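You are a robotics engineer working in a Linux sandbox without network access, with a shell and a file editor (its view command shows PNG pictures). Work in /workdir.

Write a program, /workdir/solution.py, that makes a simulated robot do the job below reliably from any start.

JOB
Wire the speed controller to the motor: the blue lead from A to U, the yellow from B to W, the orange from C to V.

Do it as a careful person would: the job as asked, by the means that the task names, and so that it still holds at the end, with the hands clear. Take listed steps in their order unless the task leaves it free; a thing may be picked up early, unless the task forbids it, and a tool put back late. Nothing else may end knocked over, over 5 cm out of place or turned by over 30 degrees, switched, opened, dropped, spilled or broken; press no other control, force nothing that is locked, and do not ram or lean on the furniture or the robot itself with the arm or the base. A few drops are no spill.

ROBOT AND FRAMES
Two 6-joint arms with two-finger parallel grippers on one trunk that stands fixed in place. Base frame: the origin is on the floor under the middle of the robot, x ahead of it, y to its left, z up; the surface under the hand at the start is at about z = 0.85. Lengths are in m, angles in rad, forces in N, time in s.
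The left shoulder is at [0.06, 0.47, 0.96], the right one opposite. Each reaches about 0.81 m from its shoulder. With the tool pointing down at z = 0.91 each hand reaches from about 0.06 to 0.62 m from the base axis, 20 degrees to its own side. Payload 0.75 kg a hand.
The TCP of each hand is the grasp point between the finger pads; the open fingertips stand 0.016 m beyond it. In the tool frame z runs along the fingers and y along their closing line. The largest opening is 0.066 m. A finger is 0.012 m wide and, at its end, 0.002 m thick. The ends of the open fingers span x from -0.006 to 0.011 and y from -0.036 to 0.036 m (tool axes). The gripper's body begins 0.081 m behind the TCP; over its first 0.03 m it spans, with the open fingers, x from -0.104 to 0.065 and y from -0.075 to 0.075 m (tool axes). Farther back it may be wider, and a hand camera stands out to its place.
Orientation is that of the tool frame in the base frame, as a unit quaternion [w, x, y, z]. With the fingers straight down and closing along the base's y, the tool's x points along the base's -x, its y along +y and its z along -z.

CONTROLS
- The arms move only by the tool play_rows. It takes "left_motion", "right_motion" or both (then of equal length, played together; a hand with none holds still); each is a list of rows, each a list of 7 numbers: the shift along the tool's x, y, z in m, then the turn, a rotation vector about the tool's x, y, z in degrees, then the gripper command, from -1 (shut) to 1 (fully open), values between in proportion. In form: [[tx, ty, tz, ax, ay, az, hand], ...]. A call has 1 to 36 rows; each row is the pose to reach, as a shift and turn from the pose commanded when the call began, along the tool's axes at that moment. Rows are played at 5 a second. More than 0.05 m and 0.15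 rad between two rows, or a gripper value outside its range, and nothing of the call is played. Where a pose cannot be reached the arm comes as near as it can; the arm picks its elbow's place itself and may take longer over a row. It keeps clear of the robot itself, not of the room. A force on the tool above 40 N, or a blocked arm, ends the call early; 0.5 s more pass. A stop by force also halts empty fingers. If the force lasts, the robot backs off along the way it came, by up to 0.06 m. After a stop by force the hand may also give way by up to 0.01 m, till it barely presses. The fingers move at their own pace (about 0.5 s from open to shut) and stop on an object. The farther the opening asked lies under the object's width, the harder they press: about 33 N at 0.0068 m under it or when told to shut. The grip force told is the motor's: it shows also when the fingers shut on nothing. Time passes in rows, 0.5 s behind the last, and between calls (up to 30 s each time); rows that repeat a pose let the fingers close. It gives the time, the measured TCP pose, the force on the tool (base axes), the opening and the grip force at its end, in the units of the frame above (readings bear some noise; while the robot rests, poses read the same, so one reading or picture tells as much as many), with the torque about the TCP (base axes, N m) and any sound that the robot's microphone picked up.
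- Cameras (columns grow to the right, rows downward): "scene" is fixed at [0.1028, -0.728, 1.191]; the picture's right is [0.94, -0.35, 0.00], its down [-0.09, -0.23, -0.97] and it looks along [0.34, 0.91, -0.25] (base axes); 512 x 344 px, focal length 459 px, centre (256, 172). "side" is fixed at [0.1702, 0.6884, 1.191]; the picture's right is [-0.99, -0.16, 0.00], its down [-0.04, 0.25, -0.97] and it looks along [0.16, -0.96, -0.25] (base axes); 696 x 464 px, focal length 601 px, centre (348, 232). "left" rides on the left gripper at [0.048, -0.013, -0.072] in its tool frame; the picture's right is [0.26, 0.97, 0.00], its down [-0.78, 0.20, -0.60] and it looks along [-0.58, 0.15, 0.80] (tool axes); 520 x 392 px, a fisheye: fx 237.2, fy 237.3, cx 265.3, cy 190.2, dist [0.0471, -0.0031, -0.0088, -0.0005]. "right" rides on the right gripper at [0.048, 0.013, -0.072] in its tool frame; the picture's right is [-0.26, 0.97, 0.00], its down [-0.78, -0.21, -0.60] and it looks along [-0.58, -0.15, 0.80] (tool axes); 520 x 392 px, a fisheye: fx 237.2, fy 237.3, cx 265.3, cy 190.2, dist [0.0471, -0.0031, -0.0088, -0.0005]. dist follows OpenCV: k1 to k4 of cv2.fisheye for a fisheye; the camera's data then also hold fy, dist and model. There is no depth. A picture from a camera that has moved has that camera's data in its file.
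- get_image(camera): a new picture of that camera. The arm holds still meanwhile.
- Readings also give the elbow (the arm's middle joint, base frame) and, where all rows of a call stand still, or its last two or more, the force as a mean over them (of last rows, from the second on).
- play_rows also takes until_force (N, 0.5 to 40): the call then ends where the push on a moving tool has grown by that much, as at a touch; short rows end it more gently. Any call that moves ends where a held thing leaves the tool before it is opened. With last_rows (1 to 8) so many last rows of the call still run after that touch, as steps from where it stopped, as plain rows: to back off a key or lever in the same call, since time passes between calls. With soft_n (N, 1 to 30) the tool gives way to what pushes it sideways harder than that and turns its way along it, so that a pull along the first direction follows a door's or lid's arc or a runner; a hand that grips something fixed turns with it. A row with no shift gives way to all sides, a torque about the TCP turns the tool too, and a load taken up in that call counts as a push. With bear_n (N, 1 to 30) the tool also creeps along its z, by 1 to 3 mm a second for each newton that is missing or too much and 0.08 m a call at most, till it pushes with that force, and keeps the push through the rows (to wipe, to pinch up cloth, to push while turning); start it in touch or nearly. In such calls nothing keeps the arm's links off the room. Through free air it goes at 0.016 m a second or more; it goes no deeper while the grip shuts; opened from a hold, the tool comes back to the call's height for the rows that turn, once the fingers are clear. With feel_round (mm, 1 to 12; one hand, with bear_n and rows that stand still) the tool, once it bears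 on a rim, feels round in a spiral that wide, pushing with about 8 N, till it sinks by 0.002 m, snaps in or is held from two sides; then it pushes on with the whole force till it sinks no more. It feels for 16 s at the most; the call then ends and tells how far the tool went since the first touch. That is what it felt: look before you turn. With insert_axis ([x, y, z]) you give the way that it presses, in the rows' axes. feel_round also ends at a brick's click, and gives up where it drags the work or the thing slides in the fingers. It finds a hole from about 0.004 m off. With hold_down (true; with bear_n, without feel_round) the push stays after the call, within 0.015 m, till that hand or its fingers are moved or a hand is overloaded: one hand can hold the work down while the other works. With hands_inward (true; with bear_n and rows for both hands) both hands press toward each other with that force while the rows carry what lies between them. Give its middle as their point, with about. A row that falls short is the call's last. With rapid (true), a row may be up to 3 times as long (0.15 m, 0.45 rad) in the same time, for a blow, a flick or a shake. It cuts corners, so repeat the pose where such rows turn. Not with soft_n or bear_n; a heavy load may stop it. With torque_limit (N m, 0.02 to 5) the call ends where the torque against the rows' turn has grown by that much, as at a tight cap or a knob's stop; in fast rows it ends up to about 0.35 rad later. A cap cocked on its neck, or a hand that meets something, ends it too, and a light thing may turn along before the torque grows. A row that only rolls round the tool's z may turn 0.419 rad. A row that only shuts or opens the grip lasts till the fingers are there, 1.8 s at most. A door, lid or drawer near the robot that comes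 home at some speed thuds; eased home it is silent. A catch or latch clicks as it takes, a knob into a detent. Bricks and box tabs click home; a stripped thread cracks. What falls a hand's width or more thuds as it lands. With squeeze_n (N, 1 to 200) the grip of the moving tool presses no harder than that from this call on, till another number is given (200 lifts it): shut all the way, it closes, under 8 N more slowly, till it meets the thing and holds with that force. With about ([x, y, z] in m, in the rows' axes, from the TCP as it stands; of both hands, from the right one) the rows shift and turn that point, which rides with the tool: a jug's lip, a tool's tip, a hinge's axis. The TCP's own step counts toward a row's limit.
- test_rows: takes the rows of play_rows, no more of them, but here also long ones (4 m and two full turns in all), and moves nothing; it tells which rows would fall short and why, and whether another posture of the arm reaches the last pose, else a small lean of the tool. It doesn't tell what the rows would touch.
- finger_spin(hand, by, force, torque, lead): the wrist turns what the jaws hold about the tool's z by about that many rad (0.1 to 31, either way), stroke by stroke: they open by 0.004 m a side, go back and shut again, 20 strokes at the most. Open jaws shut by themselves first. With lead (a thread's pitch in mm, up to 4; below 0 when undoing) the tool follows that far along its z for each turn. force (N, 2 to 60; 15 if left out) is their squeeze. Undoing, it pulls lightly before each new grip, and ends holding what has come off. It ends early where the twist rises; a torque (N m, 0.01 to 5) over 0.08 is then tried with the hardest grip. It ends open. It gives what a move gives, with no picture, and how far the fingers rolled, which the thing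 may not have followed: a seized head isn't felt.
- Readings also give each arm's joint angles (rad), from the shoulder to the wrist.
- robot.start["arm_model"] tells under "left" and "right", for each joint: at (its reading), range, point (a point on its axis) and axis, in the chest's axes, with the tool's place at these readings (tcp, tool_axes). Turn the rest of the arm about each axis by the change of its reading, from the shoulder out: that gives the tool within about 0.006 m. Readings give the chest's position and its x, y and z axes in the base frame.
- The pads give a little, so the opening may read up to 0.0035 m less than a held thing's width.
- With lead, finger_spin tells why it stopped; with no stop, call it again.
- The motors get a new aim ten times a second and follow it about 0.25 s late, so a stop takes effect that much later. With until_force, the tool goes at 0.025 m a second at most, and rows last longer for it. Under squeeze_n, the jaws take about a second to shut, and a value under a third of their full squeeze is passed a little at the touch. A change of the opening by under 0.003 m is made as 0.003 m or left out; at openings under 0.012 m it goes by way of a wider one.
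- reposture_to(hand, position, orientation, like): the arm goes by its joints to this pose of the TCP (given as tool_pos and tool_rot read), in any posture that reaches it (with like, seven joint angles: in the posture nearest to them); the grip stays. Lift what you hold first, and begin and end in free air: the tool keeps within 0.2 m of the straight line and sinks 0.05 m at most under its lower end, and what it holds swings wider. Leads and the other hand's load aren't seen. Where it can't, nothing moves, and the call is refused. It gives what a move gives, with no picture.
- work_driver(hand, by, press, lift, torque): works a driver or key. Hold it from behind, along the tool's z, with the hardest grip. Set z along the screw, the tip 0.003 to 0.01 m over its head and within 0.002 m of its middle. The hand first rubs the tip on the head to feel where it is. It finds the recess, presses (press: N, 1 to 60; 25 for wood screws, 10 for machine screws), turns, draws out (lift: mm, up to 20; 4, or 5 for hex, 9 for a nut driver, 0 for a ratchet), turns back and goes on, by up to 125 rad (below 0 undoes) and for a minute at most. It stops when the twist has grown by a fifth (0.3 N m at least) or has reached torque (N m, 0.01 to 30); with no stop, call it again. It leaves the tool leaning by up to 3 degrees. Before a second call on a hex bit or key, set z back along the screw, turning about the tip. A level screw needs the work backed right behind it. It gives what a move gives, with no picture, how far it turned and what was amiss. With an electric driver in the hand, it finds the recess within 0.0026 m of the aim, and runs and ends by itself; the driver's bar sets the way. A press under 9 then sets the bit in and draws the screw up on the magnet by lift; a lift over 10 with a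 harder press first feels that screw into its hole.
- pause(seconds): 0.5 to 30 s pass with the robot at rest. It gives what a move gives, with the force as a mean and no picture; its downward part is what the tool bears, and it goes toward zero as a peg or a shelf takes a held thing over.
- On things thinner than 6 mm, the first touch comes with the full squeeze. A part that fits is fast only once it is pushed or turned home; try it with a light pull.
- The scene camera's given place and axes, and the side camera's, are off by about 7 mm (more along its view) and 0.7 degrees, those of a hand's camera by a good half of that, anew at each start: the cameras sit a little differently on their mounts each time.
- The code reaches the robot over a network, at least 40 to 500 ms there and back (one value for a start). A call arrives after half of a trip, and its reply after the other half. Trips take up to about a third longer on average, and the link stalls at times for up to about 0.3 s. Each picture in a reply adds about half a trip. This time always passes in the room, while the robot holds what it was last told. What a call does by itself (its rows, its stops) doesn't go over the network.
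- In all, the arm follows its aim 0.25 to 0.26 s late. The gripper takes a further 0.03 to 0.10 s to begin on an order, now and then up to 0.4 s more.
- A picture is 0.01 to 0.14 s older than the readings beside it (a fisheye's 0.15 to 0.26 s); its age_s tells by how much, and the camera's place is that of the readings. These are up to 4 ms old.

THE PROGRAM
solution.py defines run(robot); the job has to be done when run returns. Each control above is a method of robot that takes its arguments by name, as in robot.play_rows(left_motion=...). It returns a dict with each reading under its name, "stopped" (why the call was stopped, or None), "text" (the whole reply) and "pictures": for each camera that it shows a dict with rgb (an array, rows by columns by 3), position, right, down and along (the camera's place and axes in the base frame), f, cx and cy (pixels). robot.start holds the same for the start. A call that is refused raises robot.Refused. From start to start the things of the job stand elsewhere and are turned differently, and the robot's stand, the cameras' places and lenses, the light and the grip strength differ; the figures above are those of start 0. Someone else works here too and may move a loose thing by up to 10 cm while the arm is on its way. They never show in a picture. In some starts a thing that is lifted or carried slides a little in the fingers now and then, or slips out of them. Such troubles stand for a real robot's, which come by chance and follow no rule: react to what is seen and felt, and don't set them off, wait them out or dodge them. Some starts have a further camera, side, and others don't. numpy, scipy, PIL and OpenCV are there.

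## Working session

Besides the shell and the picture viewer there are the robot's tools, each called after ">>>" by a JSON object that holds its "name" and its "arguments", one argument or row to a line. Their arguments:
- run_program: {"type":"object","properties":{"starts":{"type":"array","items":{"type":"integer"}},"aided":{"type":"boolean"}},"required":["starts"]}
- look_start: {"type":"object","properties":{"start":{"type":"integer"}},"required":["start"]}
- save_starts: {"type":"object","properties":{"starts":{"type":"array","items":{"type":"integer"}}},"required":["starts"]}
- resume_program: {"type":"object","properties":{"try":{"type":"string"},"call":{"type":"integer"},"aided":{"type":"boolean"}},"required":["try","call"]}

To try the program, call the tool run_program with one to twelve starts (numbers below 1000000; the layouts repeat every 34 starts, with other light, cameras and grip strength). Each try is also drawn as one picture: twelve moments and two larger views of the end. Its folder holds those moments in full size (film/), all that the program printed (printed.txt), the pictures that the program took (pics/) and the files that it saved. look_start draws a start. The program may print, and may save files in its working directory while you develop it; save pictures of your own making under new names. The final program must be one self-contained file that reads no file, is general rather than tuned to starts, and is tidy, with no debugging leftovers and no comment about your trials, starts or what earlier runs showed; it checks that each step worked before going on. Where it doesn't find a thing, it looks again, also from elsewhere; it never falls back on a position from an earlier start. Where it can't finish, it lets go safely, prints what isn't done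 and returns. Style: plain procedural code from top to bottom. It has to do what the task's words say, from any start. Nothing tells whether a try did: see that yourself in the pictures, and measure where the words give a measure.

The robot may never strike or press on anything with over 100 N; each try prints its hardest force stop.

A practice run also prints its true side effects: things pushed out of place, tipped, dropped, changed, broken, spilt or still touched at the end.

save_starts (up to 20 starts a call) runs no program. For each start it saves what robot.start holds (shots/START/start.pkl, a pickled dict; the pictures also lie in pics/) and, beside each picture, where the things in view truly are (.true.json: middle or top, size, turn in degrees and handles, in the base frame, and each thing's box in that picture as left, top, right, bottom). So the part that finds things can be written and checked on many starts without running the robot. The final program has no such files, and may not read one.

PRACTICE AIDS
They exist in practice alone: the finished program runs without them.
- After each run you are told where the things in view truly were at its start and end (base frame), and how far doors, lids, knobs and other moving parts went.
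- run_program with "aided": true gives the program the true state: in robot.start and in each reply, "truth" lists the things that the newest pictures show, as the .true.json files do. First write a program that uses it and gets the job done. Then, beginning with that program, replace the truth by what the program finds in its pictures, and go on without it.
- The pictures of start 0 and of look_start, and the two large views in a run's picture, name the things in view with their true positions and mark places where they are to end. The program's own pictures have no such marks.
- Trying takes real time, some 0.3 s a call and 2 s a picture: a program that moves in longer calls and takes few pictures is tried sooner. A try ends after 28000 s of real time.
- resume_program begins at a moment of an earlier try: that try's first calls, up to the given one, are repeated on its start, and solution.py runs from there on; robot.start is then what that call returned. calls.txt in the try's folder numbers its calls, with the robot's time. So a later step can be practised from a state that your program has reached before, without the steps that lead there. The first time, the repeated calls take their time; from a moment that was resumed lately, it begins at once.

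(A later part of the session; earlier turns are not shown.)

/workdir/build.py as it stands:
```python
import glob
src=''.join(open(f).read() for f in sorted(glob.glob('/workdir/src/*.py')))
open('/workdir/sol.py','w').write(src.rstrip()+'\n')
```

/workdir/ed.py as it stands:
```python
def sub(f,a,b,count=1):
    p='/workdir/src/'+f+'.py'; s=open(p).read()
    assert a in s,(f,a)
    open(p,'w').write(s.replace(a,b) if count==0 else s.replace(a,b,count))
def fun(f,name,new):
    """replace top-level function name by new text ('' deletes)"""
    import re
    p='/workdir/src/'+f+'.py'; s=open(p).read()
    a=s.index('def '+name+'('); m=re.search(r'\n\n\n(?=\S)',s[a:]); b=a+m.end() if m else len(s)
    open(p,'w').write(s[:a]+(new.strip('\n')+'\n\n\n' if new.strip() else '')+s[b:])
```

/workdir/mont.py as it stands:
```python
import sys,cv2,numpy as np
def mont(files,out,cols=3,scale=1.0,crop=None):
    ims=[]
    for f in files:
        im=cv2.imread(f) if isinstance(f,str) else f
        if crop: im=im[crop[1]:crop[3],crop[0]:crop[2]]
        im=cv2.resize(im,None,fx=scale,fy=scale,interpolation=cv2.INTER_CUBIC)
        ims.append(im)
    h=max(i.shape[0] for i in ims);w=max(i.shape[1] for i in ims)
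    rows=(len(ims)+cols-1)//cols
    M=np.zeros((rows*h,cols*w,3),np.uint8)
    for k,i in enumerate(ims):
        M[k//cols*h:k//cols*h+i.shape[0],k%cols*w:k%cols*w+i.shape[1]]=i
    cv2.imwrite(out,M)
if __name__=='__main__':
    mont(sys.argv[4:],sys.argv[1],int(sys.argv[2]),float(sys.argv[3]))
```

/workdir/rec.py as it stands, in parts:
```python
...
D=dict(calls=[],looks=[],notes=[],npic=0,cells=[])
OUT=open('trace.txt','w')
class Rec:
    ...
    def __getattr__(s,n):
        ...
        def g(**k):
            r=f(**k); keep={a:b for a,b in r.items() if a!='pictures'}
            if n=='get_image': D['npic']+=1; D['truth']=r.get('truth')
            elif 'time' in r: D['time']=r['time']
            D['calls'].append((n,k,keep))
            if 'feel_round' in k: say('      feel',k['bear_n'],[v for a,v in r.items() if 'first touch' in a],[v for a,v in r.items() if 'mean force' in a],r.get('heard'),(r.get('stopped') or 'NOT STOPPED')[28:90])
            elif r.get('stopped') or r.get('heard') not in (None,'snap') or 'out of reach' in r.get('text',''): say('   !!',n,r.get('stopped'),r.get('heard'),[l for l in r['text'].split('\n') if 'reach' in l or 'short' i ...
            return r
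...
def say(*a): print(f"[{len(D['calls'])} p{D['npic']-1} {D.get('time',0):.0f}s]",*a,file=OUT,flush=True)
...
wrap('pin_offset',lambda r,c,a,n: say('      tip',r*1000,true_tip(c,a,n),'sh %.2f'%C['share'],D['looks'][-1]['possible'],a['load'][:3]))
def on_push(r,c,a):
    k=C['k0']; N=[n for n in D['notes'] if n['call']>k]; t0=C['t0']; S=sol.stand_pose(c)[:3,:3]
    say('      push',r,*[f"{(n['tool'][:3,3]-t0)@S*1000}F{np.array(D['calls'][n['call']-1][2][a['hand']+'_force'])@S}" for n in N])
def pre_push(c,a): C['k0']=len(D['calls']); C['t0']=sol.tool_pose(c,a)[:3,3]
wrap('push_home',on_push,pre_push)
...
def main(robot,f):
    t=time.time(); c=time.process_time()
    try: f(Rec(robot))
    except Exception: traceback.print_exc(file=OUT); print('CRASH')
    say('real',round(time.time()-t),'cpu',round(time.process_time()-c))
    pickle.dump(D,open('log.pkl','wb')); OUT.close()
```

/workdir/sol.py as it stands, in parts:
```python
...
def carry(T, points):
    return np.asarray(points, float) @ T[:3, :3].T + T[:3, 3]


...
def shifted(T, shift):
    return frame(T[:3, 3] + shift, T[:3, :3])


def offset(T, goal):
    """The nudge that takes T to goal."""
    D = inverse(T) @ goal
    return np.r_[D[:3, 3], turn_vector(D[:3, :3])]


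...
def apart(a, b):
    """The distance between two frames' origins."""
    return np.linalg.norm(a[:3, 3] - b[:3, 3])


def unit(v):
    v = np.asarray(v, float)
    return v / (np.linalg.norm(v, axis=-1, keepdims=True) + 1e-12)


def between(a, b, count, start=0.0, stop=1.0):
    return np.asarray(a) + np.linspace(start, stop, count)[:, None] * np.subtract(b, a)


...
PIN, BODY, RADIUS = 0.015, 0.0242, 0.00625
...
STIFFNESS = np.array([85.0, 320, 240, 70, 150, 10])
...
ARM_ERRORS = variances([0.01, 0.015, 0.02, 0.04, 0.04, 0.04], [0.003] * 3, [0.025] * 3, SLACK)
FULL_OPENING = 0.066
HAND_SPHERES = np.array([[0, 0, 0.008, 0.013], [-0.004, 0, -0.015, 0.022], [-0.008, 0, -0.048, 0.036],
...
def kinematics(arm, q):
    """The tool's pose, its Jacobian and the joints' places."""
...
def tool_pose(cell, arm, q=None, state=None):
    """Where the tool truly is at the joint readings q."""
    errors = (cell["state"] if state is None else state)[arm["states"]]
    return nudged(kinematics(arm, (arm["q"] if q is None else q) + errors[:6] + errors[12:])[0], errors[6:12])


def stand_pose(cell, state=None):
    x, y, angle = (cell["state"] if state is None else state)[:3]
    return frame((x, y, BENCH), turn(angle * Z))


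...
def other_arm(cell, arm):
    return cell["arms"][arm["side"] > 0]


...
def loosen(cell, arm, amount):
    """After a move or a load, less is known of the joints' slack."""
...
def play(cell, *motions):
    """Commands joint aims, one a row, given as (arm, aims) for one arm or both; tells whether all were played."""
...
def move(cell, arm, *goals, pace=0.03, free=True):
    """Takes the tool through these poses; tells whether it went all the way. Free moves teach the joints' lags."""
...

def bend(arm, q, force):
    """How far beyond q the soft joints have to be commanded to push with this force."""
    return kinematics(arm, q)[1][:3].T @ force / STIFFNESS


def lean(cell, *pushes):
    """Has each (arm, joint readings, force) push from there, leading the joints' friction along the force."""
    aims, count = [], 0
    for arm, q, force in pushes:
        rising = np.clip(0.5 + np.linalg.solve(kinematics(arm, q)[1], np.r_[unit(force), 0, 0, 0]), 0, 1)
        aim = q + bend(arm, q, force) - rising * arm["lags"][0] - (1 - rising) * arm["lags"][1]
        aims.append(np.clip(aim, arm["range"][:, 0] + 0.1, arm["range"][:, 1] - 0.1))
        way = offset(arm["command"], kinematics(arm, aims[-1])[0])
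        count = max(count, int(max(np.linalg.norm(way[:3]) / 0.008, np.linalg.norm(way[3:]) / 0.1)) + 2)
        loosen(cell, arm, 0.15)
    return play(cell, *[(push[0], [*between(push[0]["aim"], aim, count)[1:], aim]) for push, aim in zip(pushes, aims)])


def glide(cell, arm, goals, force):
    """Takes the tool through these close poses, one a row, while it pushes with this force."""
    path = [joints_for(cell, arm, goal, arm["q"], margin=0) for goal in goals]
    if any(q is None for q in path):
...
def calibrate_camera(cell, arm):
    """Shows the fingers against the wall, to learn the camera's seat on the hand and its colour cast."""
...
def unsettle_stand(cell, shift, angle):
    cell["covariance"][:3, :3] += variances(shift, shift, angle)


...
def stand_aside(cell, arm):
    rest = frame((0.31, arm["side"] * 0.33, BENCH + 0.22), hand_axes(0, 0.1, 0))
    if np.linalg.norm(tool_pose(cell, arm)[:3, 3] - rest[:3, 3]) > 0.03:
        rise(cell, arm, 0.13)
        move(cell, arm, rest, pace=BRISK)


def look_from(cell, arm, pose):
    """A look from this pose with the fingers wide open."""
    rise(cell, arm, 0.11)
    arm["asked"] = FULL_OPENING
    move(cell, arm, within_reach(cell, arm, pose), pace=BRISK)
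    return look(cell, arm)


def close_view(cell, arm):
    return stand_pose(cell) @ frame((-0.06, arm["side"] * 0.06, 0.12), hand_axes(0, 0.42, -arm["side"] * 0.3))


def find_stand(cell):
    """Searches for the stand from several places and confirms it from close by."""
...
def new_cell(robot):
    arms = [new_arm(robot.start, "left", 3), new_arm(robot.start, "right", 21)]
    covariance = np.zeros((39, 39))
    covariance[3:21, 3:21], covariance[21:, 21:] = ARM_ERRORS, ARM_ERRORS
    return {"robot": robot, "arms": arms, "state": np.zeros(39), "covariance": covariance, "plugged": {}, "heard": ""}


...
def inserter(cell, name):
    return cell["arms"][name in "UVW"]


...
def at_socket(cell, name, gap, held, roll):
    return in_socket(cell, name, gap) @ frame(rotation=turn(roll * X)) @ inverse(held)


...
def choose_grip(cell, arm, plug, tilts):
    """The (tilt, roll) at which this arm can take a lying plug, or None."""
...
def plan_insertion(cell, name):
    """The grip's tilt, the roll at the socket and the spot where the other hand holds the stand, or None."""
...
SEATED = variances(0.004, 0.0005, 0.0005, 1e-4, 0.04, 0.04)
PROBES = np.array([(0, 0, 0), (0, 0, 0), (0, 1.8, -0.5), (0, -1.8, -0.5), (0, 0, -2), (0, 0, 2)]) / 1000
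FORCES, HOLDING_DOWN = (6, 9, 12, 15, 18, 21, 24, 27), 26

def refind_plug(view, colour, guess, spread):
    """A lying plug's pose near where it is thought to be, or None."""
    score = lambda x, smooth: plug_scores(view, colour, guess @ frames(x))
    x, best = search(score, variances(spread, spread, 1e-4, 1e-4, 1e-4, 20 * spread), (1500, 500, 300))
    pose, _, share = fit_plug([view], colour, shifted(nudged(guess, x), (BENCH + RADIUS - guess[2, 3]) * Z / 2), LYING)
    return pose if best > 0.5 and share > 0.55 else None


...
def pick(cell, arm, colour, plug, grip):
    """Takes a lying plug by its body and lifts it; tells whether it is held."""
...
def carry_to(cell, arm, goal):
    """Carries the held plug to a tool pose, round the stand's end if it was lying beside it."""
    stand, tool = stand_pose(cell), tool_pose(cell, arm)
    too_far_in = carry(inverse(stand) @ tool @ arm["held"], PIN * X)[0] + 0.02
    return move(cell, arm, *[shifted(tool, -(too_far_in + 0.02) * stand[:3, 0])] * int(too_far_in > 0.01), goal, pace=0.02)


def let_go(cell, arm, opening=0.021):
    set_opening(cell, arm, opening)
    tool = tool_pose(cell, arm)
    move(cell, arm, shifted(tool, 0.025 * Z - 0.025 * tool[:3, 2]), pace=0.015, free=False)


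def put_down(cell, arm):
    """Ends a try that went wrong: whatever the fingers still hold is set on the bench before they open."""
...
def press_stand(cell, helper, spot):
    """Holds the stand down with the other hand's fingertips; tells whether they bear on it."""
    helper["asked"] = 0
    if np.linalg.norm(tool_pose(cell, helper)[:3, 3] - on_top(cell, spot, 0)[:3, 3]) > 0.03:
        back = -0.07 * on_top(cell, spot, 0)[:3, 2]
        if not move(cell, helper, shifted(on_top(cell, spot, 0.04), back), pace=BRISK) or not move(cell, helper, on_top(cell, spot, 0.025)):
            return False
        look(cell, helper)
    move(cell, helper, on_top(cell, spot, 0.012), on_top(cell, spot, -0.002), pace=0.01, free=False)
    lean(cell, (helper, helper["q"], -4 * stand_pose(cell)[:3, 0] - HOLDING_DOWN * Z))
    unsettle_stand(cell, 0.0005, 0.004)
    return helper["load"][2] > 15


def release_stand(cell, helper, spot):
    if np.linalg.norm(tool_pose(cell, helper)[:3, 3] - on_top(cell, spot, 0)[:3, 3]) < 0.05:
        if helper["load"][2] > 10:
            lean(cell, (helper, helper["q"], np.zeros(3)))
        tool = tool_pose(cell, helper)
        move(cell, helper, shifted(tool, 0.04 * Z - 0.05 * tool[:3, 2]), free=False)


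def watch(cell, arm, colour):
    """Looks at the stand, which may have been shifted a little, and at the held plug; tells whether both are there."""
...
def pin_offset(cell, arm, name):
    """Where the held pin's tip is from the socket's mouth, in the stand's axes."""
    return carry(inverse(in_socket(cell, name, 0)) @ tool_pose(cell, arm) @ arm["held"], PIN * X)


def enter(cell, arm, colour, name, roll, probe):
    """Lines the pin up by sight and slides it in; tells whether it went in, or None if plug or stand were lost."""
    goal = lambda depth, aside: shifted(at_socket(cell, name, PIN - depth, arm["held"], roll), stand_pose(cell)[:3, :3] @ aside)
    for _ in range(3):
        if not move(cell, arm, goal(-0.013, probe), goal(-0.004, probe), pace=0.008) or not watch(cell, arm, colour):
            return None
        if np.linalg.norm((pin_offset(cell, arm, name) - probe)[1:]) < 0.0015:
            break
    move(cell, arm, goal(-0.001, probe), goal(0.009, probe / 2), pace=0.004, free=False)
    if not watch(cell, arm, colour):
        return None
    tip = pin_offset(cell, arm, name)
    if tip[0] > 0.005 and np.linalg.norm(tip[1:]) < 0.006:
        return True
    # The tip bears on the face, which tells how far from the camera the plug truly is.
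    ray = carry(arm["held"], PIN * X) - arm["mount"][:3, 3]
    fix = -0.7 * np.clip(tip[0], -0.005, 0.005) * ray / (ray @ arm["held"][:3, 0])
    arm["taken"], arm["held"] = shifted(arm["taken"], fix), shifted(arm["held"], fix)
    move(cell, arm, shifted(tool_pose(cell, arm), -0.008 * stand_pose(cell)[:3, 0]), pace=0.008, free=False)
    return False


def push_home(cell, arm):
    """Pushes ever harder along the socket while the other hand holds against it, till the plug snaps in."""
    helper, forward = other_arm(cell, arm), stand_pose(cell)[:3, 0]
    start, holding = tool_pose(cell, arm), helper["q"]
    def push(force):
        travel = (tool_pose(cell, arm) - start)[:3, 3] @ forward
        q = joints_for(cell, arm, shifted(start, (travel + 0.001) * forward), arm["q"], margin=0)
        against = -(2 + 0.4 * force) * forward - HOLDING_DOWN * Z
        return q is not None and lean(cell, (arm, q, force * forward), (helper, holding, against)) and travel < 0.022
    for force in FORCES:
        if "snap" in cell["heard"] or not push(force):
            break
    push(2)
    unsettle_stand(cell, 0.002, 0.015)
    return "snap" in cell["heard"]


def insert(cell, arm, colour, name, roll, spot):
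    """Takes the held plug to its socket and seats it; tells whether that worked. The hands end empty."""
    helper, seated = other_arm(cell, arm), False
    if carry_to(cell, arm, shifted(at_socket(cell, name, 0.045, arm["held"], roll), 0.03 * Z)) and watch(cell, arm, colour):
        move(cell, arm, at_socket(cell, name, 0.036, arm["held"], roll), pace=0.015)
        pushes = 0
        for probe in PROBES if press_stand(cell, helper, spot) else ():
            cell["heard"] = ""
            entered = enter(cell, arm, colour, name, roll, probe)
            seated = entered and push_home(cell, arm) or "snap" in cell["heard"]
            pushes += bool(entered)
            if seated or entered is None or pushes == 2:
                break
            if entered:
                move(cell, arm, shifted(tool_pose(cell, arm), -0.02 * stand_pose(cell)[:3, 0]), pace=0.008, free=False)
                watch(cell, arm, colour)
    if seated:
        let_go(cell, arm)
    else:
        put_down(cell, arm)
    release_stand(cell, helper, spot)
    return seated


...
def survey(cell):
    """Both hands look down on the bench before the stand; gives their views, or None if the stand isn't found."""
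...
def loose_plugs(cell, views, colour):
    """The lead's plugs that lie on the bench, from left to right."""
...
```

```bash
cd /workdir && for s in 0 3 7 20; do echo == $s; grep -E "push|pick|press|!!" runs/014_start$s/trace.txt | cut -c1-420; done; cat tr.py show.py top.py
```

```text
== 0
[24 p9 36s]   pick left (-79,18,7 -5d) (0.26, 0.0)
[40 p15 56s]     picked True [ 0.9  0.5  0.4 -0.1 -8.8 -5.2] 0.0105
[48 p17 70s]       press True [ 4.5  0.1 31.5] [ 13.3 -38.6  62.2]
[113 p37 187s]       push True [ 0.6 -0.1  0.3]F[-6.2  2.1 -1.5] [ 2.2 -0.  -0.2]F[-9.6  3.2 -0.9] [ 2.6 -0.1 -0.3]F[-12.2   3.3   1. ] [ 3.3 -0.2 -0.4]F[-15.8   6.5  -1.4] [ 3.7 -0.1 -0.5]F[-18.2   5.8  -1.5] [ 7.8  0.1 -0.8]F[-17.7   3.3  -2.9] [ 7.9 -0.4 -0.4]F[-5.9  4.7  5.3]
[123 p40 203s]   pick right (-78,-86,8 -33d) (0.26, 0.0)
[136 p45 220s]     picked True [ -0.3  -0.3   1.2   0.1 -59.3   2.3] 0.0105
[144 p47 238s]       press True [ 6.9 -4.6 27.8] [ 14.4 -39.5  61.8]
[201 p65 339s]       push True [1.3 0.  0.4]F[-6.9 -1.2 -1.6] [ 4.5 -0.2  0. ]F[-6.6  0.1 -2.5] [ 6.8 -0.1  0.4]F[-10.7  -1.4  -2.5] [10.4  0.   0.7]F[-11.9  -0.2  -3.2] [10.8 -0.   0.7]F[-6.7 -3.8  1.3]
== 3
[25 p9 42s]   pick left (-107,10,8 34d) (0.26, 0.0)
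[32 p12 55s]     picked False  0.0269
[34 p12 59s]   pick left (-105,6,8 34d) (0.26, 0.0)
[43 p16 70s]     picked True [ 4.1  0.7 -0.1  0.1 -2.2  1.2] 0.0108
[51 p18 88s]       press True [ 6.9  1.1 30.9] [ 12.1 -39.   62.5]
[110 p36 206s]       push True [ 0.4 -0.   0.3]F[-6.3  2.2 -1.6] [ 2.4 -0.1  0.1]F[-11.    4.1  -2.3] [ 3.4 -0.5  0.2]F[-12.4   3.4  -0.5] [ 4.3 -0.5  0.3]F[-15.6   3.6  -0.4] [ 4.7 -0.5  0.2]F[-18.5   4.5   1.8] [ 8.4 -0.1 -0.1]F[-18.4   1.3  -3.3] [ 7.9 -0.5  0.2]F[-7.2  6.   2.4]
[120 p39 224s]   pick right (-56,-84,8 -27d) (0.26, 0.0)
[133 p44 244s]     picked True [ -0.6  -0.4   1.1  -0.1 -38.6  -2. ] 0.0108
[141 p46 263s]       press True [ 2.3  1.8 28.5] [ 12.9 -42.5  61.7]
[208 p66 399s]       push False [ 2.2 -0.1  0.3]F[-6.3 -0.8 -2.1] [ 3.7 -0.3  0.7]F[-10.1  -2.6  -0.2] [ 5.8 -0.4  0.7]F[-11.8  -1.3  -0.3] [ 6.4 -0.2  1.1]F[-19.6  -7.9   3.3] [ 6.8 -0.3  1.3]F[-24.4  -8.7   3.2] [ 7.  -0.2  1.5]F[-26.1  -8.9   2.9] [ 7.3 -0.3  1.5]F[-30.9 -12.4   4.9] [ 7.7 -0.4  1.7]F[-31.5 -10.    4.3] [7.7 0.  1.4]F[-10.7  -9.9  10.4]
[224 p69 429s]       push True [ 2.6  0.4 -0.2]F[-7.  -1.6 -1.1] [3.6 0.4 0.4]F[-9.9 -3.3 -0.4] [7.1 0.2 0.5]F[-13.2  -2.9   0. ] [7.5 0.4 0.8]F[-20.6  -6.7   2.6] [7.6 0.3 1. ]F[-22.5  -6.4   1.3] [8.  0.3 1.1]F[-24.2  -7.4   1.7] [10.1  0.3  1.2]F[-24.   -3.8  -0.5] [13.8 -0.2  1.5]F[-25.7  -2.4   0.5] [13.9  0.2  1.4]F[-9.7 -8.   3.8]
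== 7
[25 p9 39s]   pick left (-75,27,7 -4d) (0.26, 0.0)
[38 p14 58s]     picked True [ -2.8   0.5   0.7  -0.  -52.3  -0.3] 0.0107
[46 p16 73s]       press True [ 6.1  2.2 34.2] [ 13.9 -38.8  62. ]
[107 p34 187s]       push False [1.1 0.  0.1]F[-8.9  4.4  2.4] [2.2 0.2 0.5]F[-9.5  4.9  0.4] [4.1 0.4 0.3]F[-10.9   1.6  -2.6] [4.7 0.4 0.6]F[-15.1   4.   -0.1] [5.2 0.2 0.8]F[-16.9   4.7   1.4] [5.6 0.5 0.8]F[-22.7   5.6   0.8] [6.6 0.3 0.8]F[-25.9   7.4   1.3] [7.7 0.5 0.7]F[-27.9   7.2   0.5] [ 7.3 -0.5  0.5]F[-6.   4.7  6. ]
[123 p37 216s]       push False [0.1 0.3 0.4]F[-10.2   5.6   0.7] [2.3 0.4 0.4]F[-9.8  4.5  1.3] [3.5 0.4 0.4]F[-14.7   5.9   2.6] [3.6 0.5 0.6]F[-19.8   8.2   2.7] [3.7 0.5 0.6]F[-21.9   7.8   3.7] [3.8 0.6 0.8]F[-21.9   4.9   2.8] [4.4 0.8 0.8]F[-23.6   5.8   3.4] [5.8 0.9 0.6]F[-28.8   6.5   1.5] [ 5.4 -0.2  0.3]F[-8.6  7.1  5.3]
[139 p40 244s]       push False [-0.   0.5  0.3]F[-12.6   8.7   1.7] [0.3 0.8 0.7]F[-11.9   6.1   4.1] [2.  0.9 0.7]F[-13.2   4.8   4.4] [2.  1.  0.7]F[-16.    4.7   2. ] [2.2 1.2 0.7]F[-22.9   8.9   0.4] [2.1 1.3 0.9]F[-27.2   9.3   2.4] [2.3 1.3 1. ]F[-27.2   8.5   2.6] [2.3 1.2 1. ]F[-29.6   9.2   4.8] [2.3 0.3 0.4]F[-7.6  6.3  8.7]
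[150 p43 263s]   pick right (0,64,6 6d) None
    if sol.pick(cell,arm,'orange',plug,grip): break
  File "/workdir/sol.py", line 968, in pick
== 20
[25 p9 40s]   pick left (-62,50,7 15d) (0.26, 0.0)
[41 p15 62s]     picked True [ -0.4   0.5   0.6  -0.2 -26.2  -4.7] 0.0107
[49 p17 76s]       press True [ 6.5  0.4 31.9] [ 13.8 -37.9  62.3]
[124 p41 221s]   pick right (-28,45,7 -4d) (0.26, 0.0)
[137 p46 240s]     picked True [ -0.6  -0.2   0.3   0.4 -15.7   6.3] 0.0107
[145 p48 258s]       press True [ 5.4 -2.4 24.8] [ 11.6 -43.4  62.1]
[206 p66 369s]       push False [ 1.5 -0.1 -0.1]F[-6.5 -2.9  1.2] [ 2.5 -0.1  0.1]F[-11.4  -4.7   0.3] [ 6.1 -0.3  0.5]F[-9.   0.1 -2.4] [ 7.  -0.2  0.5]F[-17.4  -3.7   1.2] [ 7.9 -0.2  0.4]F[-21.8  -4.8   1.7] [ 8.4 -0.2  0.6]F[-23.8  -8.4   2.6] [ 9.  -0.2  0.6]F[-26.3  -7.9   3.1] [10.3 -0.3  0.7]F[-26.1  -5.7  -1. ] [10.3 -0.   0.7]F[-11.9  -9.2   5.3]
[221 p69 395s]       push True [ 1.  -0.2  0.1]F[-7.  -1.7 -2.8] [ 1.9 -0.1 -0.1]F[-10.9  -2.8  -1.5] [ 4.5 -0.2  0.3]F[-8.3  0.7 -3.3] [7.2 0.2 0. ]F[-14.9  -3.2  -1. ] [ 8.8 -0.1  0.5]F[-22.4  -4.8   0.6] [9.  0.  0.5]F[-24.2  -7.6   2.7] [12.4  0.1  0.3]F[-19.6  -3.1  -1.2] [12.9  0.   0.5]F[-5.1 -2.3  0.9]
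import sys,re
for f in sys.argv[1:]:
    print(f); o=''
    for l in open(f'runs/{f}/trace.txt'):
        l=re.sub(r'^\[.*?\] *','',l.rstrip()); l=re.sub(r' +',' ',l).replace('[ ','[').replace(' ]',']')
        if l.startswith('trial'): print(o); o=l[6:]
        elif l.startswith('tip'):
            m=re.findall(r'\[.*?\]',l); o+=' '+(m[1] if len(m)==3 else 'e'+m[0])+('F'+m[-1]+'e'+m[0] if o.count('[')==1 else '')
        elif not l.startswith(('camera','find','pick','press')): o+='\n   '+l[:330]
    print(o)
"""show.py RUN p1 p2 ... [-c cols] [-s scale] [-z x0,y0,x1,y1] [-f]: program pictures by index, with fits drawn"""
import sys,glob,json,pickle,numpy as np,cv2,sol
from mont import mont
def files(run): return [f for f in sorted(glob.glob(f'runs/{run}/pics/*.png')) if not f.split('/')[-1].startswith('000_')]
def load(run):
    return pickle.load(open(f'runs/{run}/log.pkl','rb'))
def view_of(run,D,p,F=None):
    f=(F or files(run))[p]; L=[l for l in D['looks'] if l['pic']==p][0]
    pic=dict(D['start']['pictures'][L['hand']]); pic['rgb']=cv2.imread(f)[...,::-1].copy()
    v=sol.prepare(pic,L['gains']); v['opening']=L['opening']; v['eye']=L['eye']; v['hidden']=sol.hand_mask(v,L['mount'],L['opening']); v['L']=L; v['registered']=L['reg']
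    return v
def draw(im,v,T,P,c,s):
    for u in sol.project(v,sol.carry(sol.inverse(v['eye'])@T,P)):
        if np.abs(u).max()<3000: cv2.circle(im,(int(((u[0]+.5)*s-.5)*8),int(((u[1]+.5)*s-.5)*8)),9,c,-1,cv2.LINE_AA,3)
if __name__=='__main__':
    a=sys.argv[1:]; opt=lambda k,d:(a.pop(a.index(k)+1),a.remove(k))[0] if k in a else d
    cols=int(opt('-c',2)); s=float(opt('-s',1.3)); z=opt('-z',None); fits='-f' in a
    if fits: a.remove('-f')
    run=a[0]; D=load(run); F=files(run); ims=[]
    for p in map(int,a[1:]):
        im=cv2.resize(cv2.imread(F[p]),None,fx=s,fy=s,interpolation=cv2.INTER_CUBIC)
        if fits and any(l['pic']==p for l in D['looks']):
            v=view_of(run,D,p,F); L=v['L']
            for a_,b_,_,_ in sol.STAND_EDGES: draw(im,v,L['stand'],sol.between(a_,b_,8),(0,255,0),s)
            for col,pose,share in L['fits']:
                if share>0.3: draw(im,v,pose,sol.plug_outline(sol.carry(sol.inverse(pose),v['eye'][:3,3]))[0],(255,0,255),s)
        if z: x0,y0,x1,y1=[int(float(t)*s) for t in z.split(',')]; im=im[y0:y1,x0:x1].copy()
        cv2.putText(im,str(p),(4,18),0,0.6,(0,255,255),2); ims.append(im)
    mont(ims,'v/a.png',cols)
"""top.py RUN k1 k2 ...: bench maps (stand frame) of survey k; x up, y left"""
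import sys,numpy as np,cv2,sol,show
from sol import *
from mont import mont
def bench(v,h=0.004,s=0.0012):
    x,y=np.meshgrid(np.arange(0.06,-0.26,-s),np.arange(0.3,-0.3,-s),indexing='ij')
    P=np.stack([x,y,0*x+h],-1); px=project(v,carry(inverse(v['eye'])@v['L']['stand'],P)).astype(np.float32)
    im=cv2.remap(np.clip(v['colour']**0.8*255,0,255),px,None,cv2.INTER_LINEAR); w=cv2.remap(1-v['hidden'],px,None,cv2.INTER_LINEAR)
    return im,w/(np.linalg.norm(carry(v['L']['stand'],P)-v['eye'][:3,3],axis=-1)**30+1e-30)
if __name__=='__main__':
    ims=[]; cols=3
    for a in sys.argv[1:]:
        if 'start' in a: run=a; D=show.load(run); F=show.files(run); continue
        for k in (range(len(D['cells'])) if a=='all' else [int(a)]):
            call,col,idx,cell=D['cells'][k]
            parts=[bench(show.view_of(run,D,D['looks'][i]['pic'],F)) for i in idx]
            best=np.argmax([w for _,w in parts],0); im=np.zeros_like(parts[0][0])
            for j,(p,_) in enumerate(parts): im[best==j]=p[best==j]
            im=im[...,::-1].astype(np.uint8).copy(); cv2.putText(im,f"{run[4:]} #{k} {col} {''.join(cell['plugged'])}",(4,260),0,0.5,(255,255,255),1); ims.append(im)
    mont(ims,'v/a.png',cols)
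```

```bash
cd /workdir && rm -rf src_v4 && cp -r src src_v4 && python3 - <<'E'
from ed import *
fun('e_arms','bend','''
def bend(arm, q, force):
    """How far beyond q the soft joints have to be commanded for the fingertips to push with this force."""
    T, J, _ = kinematics(arm, q)
    return J.T @ np.r_[force, np.cross(0.016 * T[:3, 2], force)] / STIFFNESS
''')
fun('e_arms','lean','''
def lean(cell, *pushes):
    """Has each (arm, joint readings, forces) push from there with one force a row, easing into the first.

    The joints' friction is led along the last force."""
    series, count = [], 0
    for arm, q, forces in pushes:
        rising = np.clip(0.5 + np.linalg.solve(kinematics(arm, q)[1], np.r_[unit(forces[-1]), 0, 0, 0]), 0, 1)
        lag = rising * arm["lags"][0] + (1 - rising) * arm["lags"][1]
        aims = [q + np.clip(bend(arm, q, force), -MOST_BEND, MOST_BEND) - lag for force in forces]
        series.append(np.clip(aims, arm["range"][:, 0] + 0.1, arm["range"][:, 1] - 0.1))
        way = offset(arm["command"], kinematics(arm, series[-1][0])[0])
        count = max(count, int(max(np.linalg.norm(way[:3]) / 0.01, np.linalg.norm(way[3:]) / 0.1)) + 2)
        loosen(cell, arm, 0.15)
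    return play(cell, *[(push[0], [*between(push[0]["aim"], aims[0], count)[1:-1], *aims]) for push, aims in zip(pushes, series)])
''')
sub('e_arms','FULL_OPENING = 0.066','FULL_OPENING, MOST_BEND = 0.066, 0.12')
sub('h_handling','''PROBES = np.array([(0, 0, 0), (0, 0, 0), (0, 1.8, -0.5), (0, -1.8, -0.5), (0, 0, -2), (0, 0, 2)]) / 1000
FORCES, HOLDING_DOWN = (6, 9, 12, 15, 18, 21, 24, 27), 26''','''SWEEP_HEIGHTS = (0, 0.0022, -0.0022, 0, 0.004, -0.004)
FORCES, HOLDING_DOWN = (8, 12, 16, 20, 24, 27), 26''')
sub('h_handling','''lean(cell, (helper, helper["q"], -4 * stand_pose(cell)[:3, 0] - HOLDING_DOWN * Z))''','''lean(cell, (helper, helper["q"], [-4 * stand_pose(cell)[:3, 0] - HOLDING_DOWN * Z] * 2))''')
sub('h_handling','''lean(cell, (helper, helper["q"], np.zeros(3)))''','''lean(cell, (helper, helper["q"], np.zeros((2, 3))))''')
fun('h_handling','enter','''
def enter(cell, arm, colour, name, roll, height):
    """Draws the pin's tip across the socket with a light push, so that it drops in.

    Tells whether it did, or None if the plug or the stand were lost."""
    def goal(depth, aside):
        return shifted(at_socket(cell, name, PIN - depth, arm["held"], roll), stand_pose(cell)[:3, :3] @ (0, -arm["side"] * aside, height))
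    if not move(cell, arm, goal(-0.013, -0.004), goal(-0.004, -0.004), pace=0.008) or not watch(cell, arm, colour):
        return None
    glide(cell, arm, [goal(0, aside) for aside in np.linspace(-0.0045, 0.0065, 15)], 4 * stand_pose(cell)[:3, 0])
    if not watch(cell, arm, colour):
        return None
    tip = pin_offset(cell, arm, name)
    if -arm["side"] * tip[1] - 2 * tip[0] < 0.002:
        return True
    # The tip bears on the face, which tells how far from the camera the plug truly is.
    ray = carry(arm["held"], PIN * X) - arm["mount"][:3, 3]
    fix = -0.7 * np.clip(tip[0], -0.005, 0.005) * ray / (ray @ arm["held"][:3, 0])
    arm["taken"], arm["held"] = shifted(arm["taken"], fix), shifted(arm["held"], fix)
    back_off(cell, arm, 0.008)
    return False


def back_off(cell, arm, distance):
    lean(cell, (arm, arm["q"], np.zeros((2, 3))))
    move(cell, arm, shifted(tool_pose(cell, arm), -distance * stand_pose(cell)[:3, 0]), pace=0.008, free=False)
''')
fun('h_handling','push_home','''
def push_home(cell, arm, wiggle=0.2):
    """Wiggles the plug in ever harder while the other hand holds against it; tells whether it snapped in."""
    helper, axes = other_arm(cell, arm), stand_pose(cell)[:3, :3]
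    start, holding = tool_pose(cell, arm), helper["q"]
    circle = np.array([(0, np.cos(angle), np.sin(angle)) for angle in np.arange(8) * np.pi / 4] + [(0, 0, 0)] * 2)
    def push(force, pattern):
        against = -(2 + 0.4 * force) * axes[:, 0] - HOLDING_DOWN * Z
        return lean(cell, (arm, arm["q"], (force * X + pattern) @ axes.T), (helper, holding, [against] * len(pattern)))
    for force in FORCES:
        if "snap" in cell["heard"] or apart(start, tool_pose(cell, arm)) > 0.022 or not push(force, (wiggle * force + bool(wiggle)) * circle):
            break
    push(2, np.zeros((2, 3)))
    unsettle_stand(cell, 0.002, 0.015)
    return "snap" in cell["heard"]
''')
sub('h_handling','for probe in PROBES if','for height in SWEEP_HEIGHTS if')
sub('h_handling','enter(cell, arm, colour, name, roll, probe)','enter(cell, arm, colour, name, roll, height)')
sub('h_handling','''                move(cell, arm, shifted(tool_pose(cell, arm), -0.02 * stand_pose(cell)[:3, 0]), pace=0.008, free=False)
''','''                back_off(cell, arm, 0.02)
''')
sub('h_handling','return pose if best > 0.5 and share > 0.55 else None','return pose if best > 0.5 and share > 0.33 else None')
s=open('rec.py').read()
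s=s.replace("def on_push(r,c,a):","def on_push(r,c,a,*x):").replace("def pre_push(c,a):","def pre_push(c,a,*x):")
s=s.replace("            r=f(**k); keep","            if D.get('time',0)>LIMIT: raise TimeoutError()\n            r=f(**k); keep").replace("OUT=open","LIMIT=900\nOUT=open")
s=s.replace("""f"{(n['tool'][:3,3]-t0)@S*1000}F{np.array(D['calls'][n['call']-1][2][a['hand']+'_force'])@S}" for n in N])""","""f"{((n['tool'][:3,3]-t0)@S*1000)[0]:.1f}F{'%d,%d,%d'%tuple(np.round(np.array(D['calls'][n['call']-1][2][a['hand']+'_force'])@S))}" for n in N])""")
open('rec.py','w').write(s)
E
python3 build.py
cat > solution.py <<'E'
import sys
sys.path.insert(0,'/workdir')
import rec, sol, numpy as np
from sol import *
def pull(cell,arm):
    helper,axes=other_arm(cell,arm),stand_pose(cell)[:3,:3]; start,holding=tool_pose(cell,arm),helper['q']
    circle = np.array([(0, np.cos(angle), np.sin(angle)) for angle in np.arange(8) * np.pi / 4] + [(0, 0, 0)] * 2)
    for force in (5,8,11,14,17,20,24,27):
        sol.lean(cell,(arm,arm['q'],(-force*X+2*circle)@axes.T),(helper,holding,[0.4*force*axes[:,0]-26*Z]*10))
        if apart(start,tool_pose(cell,arm))>0.014: break
    rec.say('   pulled',force,round(apart(start,tool_pose(cell,arm))*1000))
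    sol.lean(cell,(arm,arm['q'],np.zeros((2,3))),(helper,holding,[-4*axes[:,0]-26*Z]*2))
    unsettle_stand(cell,0.002,0.015)
    return apart(start,tool_pose(cell,arm))>0.014
def exp(robot):
    cell=new_cell(robot)
    assert all(sol.calibrate_camera(cell,arm) for arm in cell['arms']) and sol.find_stand(cell)
    for arm in cell['arms']:
        stand_aside(cell,other_arm(cell,arm)); look_from(cell,arm,close_view(cell,arm))
    for name in 'CV':
        views=survey(cell); plugs=sol.loose_plugs(cell,views,'orange'); plug=plugs[0]
        arm=inserter(cell,name); plan=plan_insertion(cell,name); grip=choose_grip(cell,arm,plug,plan[:1]); roll,spot=plan[1:]
        for _ in range(2):
            if sol.pick(cell,arm,'orange',plug,grip): break
            put_down(cell,arm)
        else: continue
        carry_to(cell,arm,shifted(at_socket(cell,name,0.045,arm['held'],roll),0.03*Z)); sol.watch(cell,arm,'orange')
        move(cell,arm,at_socket(cell,name,0.036,arm['held'],roll),pace=0.015); sol.press_stand(cell,other_arm(cell,arm),spot)
        for k,w in enumerate((0.2,0,0.35,0.2,0,0.35)):
            for h in SWEEP_HEIGHTS:
                cell['heard']=''
                e=sol.enter(cell,arm,'orange',name,roll,h); rec.say('  entered',e)
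                if e is not False: break
            if not e: break
            rec.say('  wiggle',w)
            ok=sol.push_home(cell,arm,w); sol.watch(cell,arm,'orange'); sol.pin_offset(cell,arm,name)
            if ok and k==5: cell['plugged'][name]='orange'; break
            if not pull(cell,arm): cell['plugged'][name]='orange'; break
            sol.watch(cell,arm,'orange')
        let_go(cell,arm); release_stand(cell,other_arm(cell,arm),spot)
def run(robot): rec.main(robot,exp)
E
```

```text
(no output)
```

>>> {"name": "run_program", "arguments": {
  "starts": [0,3,7,20],
  "aided": true
}}

```text
start 0: the program ran to its end; ended at 561 s after 284 calls; force stops 0; side effects: none; picture: runs/015_start0/film.png
truly, at the start (base frame, m): yellow lead middle [0.298, 0.137, 0.853]; yellow plug middle [0.385, 0.169, 0.856], turned -101.0 degrees; yellow plug middle [0.366, 0.075, 0.856], turned -101.0 degrees; orange lead middle [0.288, -0.045, 0.853]; orange plug middle [0.366, 0.003, 0.856], turned -90.0 degrees; orange plug middle [0.366, -0.093, 0.856], turned -90.0 degrees; blue lead middle [0.289, -0.179, 0.853]; blue plug middle [0.367, -0.13, 0.856], turned -89.0 degrees; blue plug middle [0.369, -0.226, 0.856], turned -89.0 degrees; motor test stand middle [0.487, -0.015, 0.883], turned -90.0 degrees; receiver switch middle [0.563, -0.096, 0.873], slid to 0.0 (shut 0.0, open 0.01); servo test board middle [0.595, -0.14, 0.872], turned -84.0 degrees; servo arm middle [0.627, -0.182, 0.899], turned to -0.0 degrees (shut -50.0, open 50.0)
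truly, at the end (base frame, m): yellow lead middle [0.298, 0.137, 0.853]; yellow plug middle [0.385, 0.169, 0.856], turned -101.0 degrees; yellow plug middle [0.366, 0.075, 0.856], turned -101.0 degrees; orange lead middle [0.342, -0.101, 0.873]; orange plug middle [0.446, -0.101, 0.882], turned -90.0 degrees; orange plug middle [0.389, -0.112, 0.856], turned -72.0 degrees; blue lead middle [0.289, -0.18, 0.853]; blue plug middle [0.367, -0.13, 0.856], turned -88.0 degrees; blue plug middle [0.369, -0.226, 0.856], turned -89.0 degrees; motor test stand middle [0.488, -0.015, 0.883], turned -90.0 degrees; receiver switch middle [0.563, -0.096, 0.873], slid to 0.0 (shut 0.0, open 0.01); servo test board middle [0.595, -0.14, 0.872], turned -84.0 degrees; servo arm middle [0.627, -0.182, 0.899], turned to -0.0 degrees (shut -50.0, open 50.0); tester button middle [0.717, -0.037, 0.89], slid to -0.0 (shut 0.0, open 0.003); battery tester middle [0.75, 0.0, 0.872], turned -94.0 degrees; spare battery pack middle [0.77, -0.188, 0.864], turned -87.0 degrees
truly, parts that move: receiver switch slides from 0 (shut) to 10 (open) mm: 0 at the start, 0 to 0 on the way, 0 at the end; servo arm turns from -50 (shut) to 50 (open) degrees: -0 at the start, -0 to -0 on the way, -0 at the end; tester button slides from 0 (shut) to 3 (open) mm: -0 at the start, -0 to -0 on the way, -0 at the end

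start 3: the program ran to its end; ended at 316 s after 148 calls; force stops 0; side effects: none; picture: runs/015_start3/film.png
truly, at the start (base frame, m): yellow lead middle [0.299, 0.135, 0.853]; yellow plug middle [0.364, 0.2, 0.856], turned -77.0 degrees; yellow plug middle [0.386, 0.106, 0.856], turned -77.0 degrees; orange lead middle [0.288, -0.063, 0.853]; orange plug middle [0.329, 0.02, 0.856], turned -58.0 degrees; orange plug middle [0.38, -0.062, 0.856], turned -58.0 degrees; blue lead middle [0.32, -0.156, 0.853]; blue plug middle [0.401, -0.112, 0.856], turned -93.0 degrees; blue plug middle [0.396, -0.208, 0.856], turned -93.0 degrees; motor test stand middle [0.478, 0.019, 0.883], turned -89.0 degrees; receiver switch middle [0.563, -0.096, 0.873], slid to 0.0 (shut 0.0, open 0.01); servo test board middle [0.595, -0.14, 0.872], turned -84.0 degrees; servo arm middle [0.627, -0.182, 0.899], turned to -0.0 degrees (shut -50.0, open 50.0)
truly, at the end (base frame, m): yellow lead middle [0.299, 0.135, 0.853]; yellow plug middle [0.364, 0.2, 0.856], turned -77.0 degrees; yellow plug middle [0.386, 0.106, 0.856], turned -77.0 degrees; orange lead middle [0.331, 0.021, 0.86]; orange plug middle [0.424, 0.067, 0.881], turned -89.0 degrees; orange plug middle [0.385, -0.059, 0.856], turned -112.0 degrees; blue lead middle [0.32, -0.156, 0.853]; blue plug middle [0.401, -0.112, 0.856], turned -93.0 degrees; blue plug middle [0.396, -0.208, 0.856], turned -93.0 degrees; motor test stand middle [0.478, 0.019, 0.883], turned -89.0 degrees; receiver switch middle [0.563, -0.096, 0.873], slid to 0.0 (shut 0.0, open 0.01); servo test board middle [0.595, -0.14, 0.872], turned -84.0 degrees; servo arm middle [0.627, -0.182, 0.899], turned to -0.0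 degrees (shut -50.0, open 50.0); spares tray middle [0.59, 0.365, 0.857], turned -87.0 degrees; new battery plug middle [0.626, 0.398, 0.856], turned -90.0 degrees; new charge port middle [0.637, 0.337, 0.86], turned -87.0 degrees
truly, parts that move: receiver switch slides from 0 (shut) to 10 (open) mm: 0 at the start, 0 to 0 on the way, 0 at the end; servo arm turns from -50 (shut) to 50 (open) degrees: -0 at the start, -0 to -0 on the way, -0 at the end; tester button slides from 0 (shut) to 3 (open) mm: -0 at the start, -0 to -0 on the way, -0 at the end
CRASH

start 7: the program ran to its end; ended at 291 s after 148 calls; force stops 0; side effects: none; picture: runs/015_start7/film.png
truly, at the start (base frame, m): yellow lead middle [0.254, 0.234, 0.853]; yellow plug middle [0.346, 0.226, 0.856], turned -127.0 degrees; yellow plug middle [0.289, 0.149, 0.856], turned -127.0 degrees; orange lead middle [0.241, 0.013, 0.853]; orange plug middle [0.319, 0.061, 0.856], turned -90.0 degrees; orange plug middle [0.319, -0.035, 0.856], turned -90.0 degrees; blue lead middle [0.266, -0.116, 0.853]; blue plug middle [0.347, -0.071, 0.856], turned -92.0 degrees; blue plug middle [0.343, -0.167, 0.856], turned -92.0 degrees; motor test stand middle [0.437, 0.035, 0.883], turned -90.0 degrees; cover screw middle [0.499, 0.388, 0.854], turned 3.0 degrees; receiver switch middle [0.513, -0.046, 0.873], slid to 0.0 (shut 0.0, open 0.01); cover screw middle [0.511, 0.388, 0.854], turned 3.0 degrees; servo test board middle [0.545, -0.09, 0.872], turned -84.0 degrees; spares tray middle [0.54, 0.415, 0.857], turned -87.0 degrees; servo arm middle [0.577, -0.132, 0.899], turned to -0.0 degrees (shut -50.0, open 50.0)
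truly, at the end (base frame, m): yellow lead middle [0.254, 0.234, 0.853]; yellow plug middle [0.346, 0.226, 0.856], turned -127.0 degrees; yellow plug middle [0.289, 0.149, 0.856], turned -127.0 degrees; orange lead middle [0.283, 0.049, 0.858]; orange plug middle [0.383, 0.086, 0.879], turned -92.0 degrees; orange plug middle [0.324, -0.037, 0.856], turned -119.0 degrees; blue lead middle [0.266, -0.116, 0.853]; blue plug middle [0.347, -0.071, 0.856], turned -92.0 degrees; blue plug middle [0.343, -0.167, 0.856], turned -92.0 degrees; cover screw middle [0.499, 0.388, 0.854], turned 3.0 degrees; motor test stand middle [0.437, 0.035, 0.883], turned -90.0 degrees; cover screw middle [0.511, 0.388, 0.854], turned 3.0 degrees; receiver switch middle [0.513, -0.046, 0.873], slid to 0.0 (shut 0.0, open 0.01); spares tray middle [0.54, 0.415, 0.857], turned -87.0 degrees; servo test board middle [0.545, -0.09, 0.872], turned -84.0 degrees; servo arm middle [0.577, -0.132, 0.899], turned to -0.0 degrees (shut -50.0, open 50.0)
truly, parts that move: receiver switch slides from 0 (shut) to 10 (open) mm: 0 at the start, 0 to 0 on the way, 0 at the end; servo arm turns from -50 (shut) to 50 (open) degrees: -0 at the start, -0 to -0 on the way, -0 at the end; tester button slides from 0 (shut) to 3 (open) mm: -0 at the start, -0 to -0 on the way, -0 at the end
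CRASH

start 20: the program ran to its end; ended at 397 s after 199 calls; force stops 0; side effects: none; picture: runs/015_start20/film.png
truly, at the start (base frame, m): yellow lead middle [0.241, 0.105, 0.853]; yellow plug middle [0.303, 0.173, 0.856], turned -74.0 degrees; yellow plug middle [0.33, 0.081, 0.856], turned -74.0 degrees; orange lead middle [0.257, -0.058, 0.853]; orange plug middle [0.327, 0.001, 0.856], turned -81.0 degrees; orange plug middle [0.342, -0.094, 0.856], turned -81.0 degrees; blue lead middle [0.24, -0.191, 0.853]; blue plug middle [0.314, -0.136, 0.856], turned -85.0 degrees; blue plug middle [0.323, -0.232, 0.856], turned -85.0 degrees; motor test stand middle [0.434, -0.047, 0.883], turned -90.0 degrees; receiver switch middle [0.513, -0.096, 0.873], slid to 0.0 (shut 0.0, open 0.01); servo arm middle [0.577, -0.182, 0.899], turned to -0.0 degrees (shut -50.0, open 50.0); servo test board middle [0.545, -0.14, 0.872], turned -84.0 degrees; cover screw middle [0.487, 0.337, 0.854], turned 3.0 degrees; cover screw middle [0.499, 0.338, 0.854], turned 3.0 degrees; cover screw middle [0.523, 0.339, 0.854], turned 3.0 degrees
truly, at the end (base frame, m): yellow lead middle [0.241, 0.105, 0.853]; yellow plug middle [0.303, 0.173, 0.856], turned -74.0 degrees; yellow plug middle [0.33, 0.081, 0.856], turned -74.0 degrees; orange lead middle [0.291, -0.138, 0.884]; orange plug middle [0.384, -0.145, 0.882], turned -92.0 degrees; orange plug middle [0.346, -0.109, 0.856], turned -60.0 degrees; blue lead middle [0.24, -0.193, 0.853]; blue plug middle [0.314, -0.137, 0.856], turned -82.0 degrees; blue plug middle [0.323, -0.232, 0.856], turned -85.0 degrees; motor test stand middle [0.432, -0.06, 0.883], turned -91.0 degrees; receiver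 switch middle [0.513, -0.096, 0.873], slid to 0.0 (shut 0.0, open 0.01); servo test board middle [0.545, -0.14, 0.872], turned -84.0 degrees; servo arm middle [0.577, -0.182, 0.899], turned to -0.0 degrees (shut -50.0, open 50.0); tester button middle [0.667, -0.037, 0.89], slid to -0.0 (shut 0.0, open 0.003); battery tester middle [0.7, 0.0, 0.872], turned -94.0 degrees; spare battery pack middle [0.72, -0.188, 0.864], turned -87.0 degrees
truly, parts that move: receiver switch slides from 0 (shut) to 10 (open) mm: 0 at the start, 0 to 0 on the way, 0 at the end; servo arm turns from -50 (shut) to 50 (open) degrees: -0 at the start, -0 to -0 on the way, -0 at the end; tester button slides from 0 (shut) to 3 (open) mm: -0 at the start, -0 to -0 on the way, -0 at the end
```

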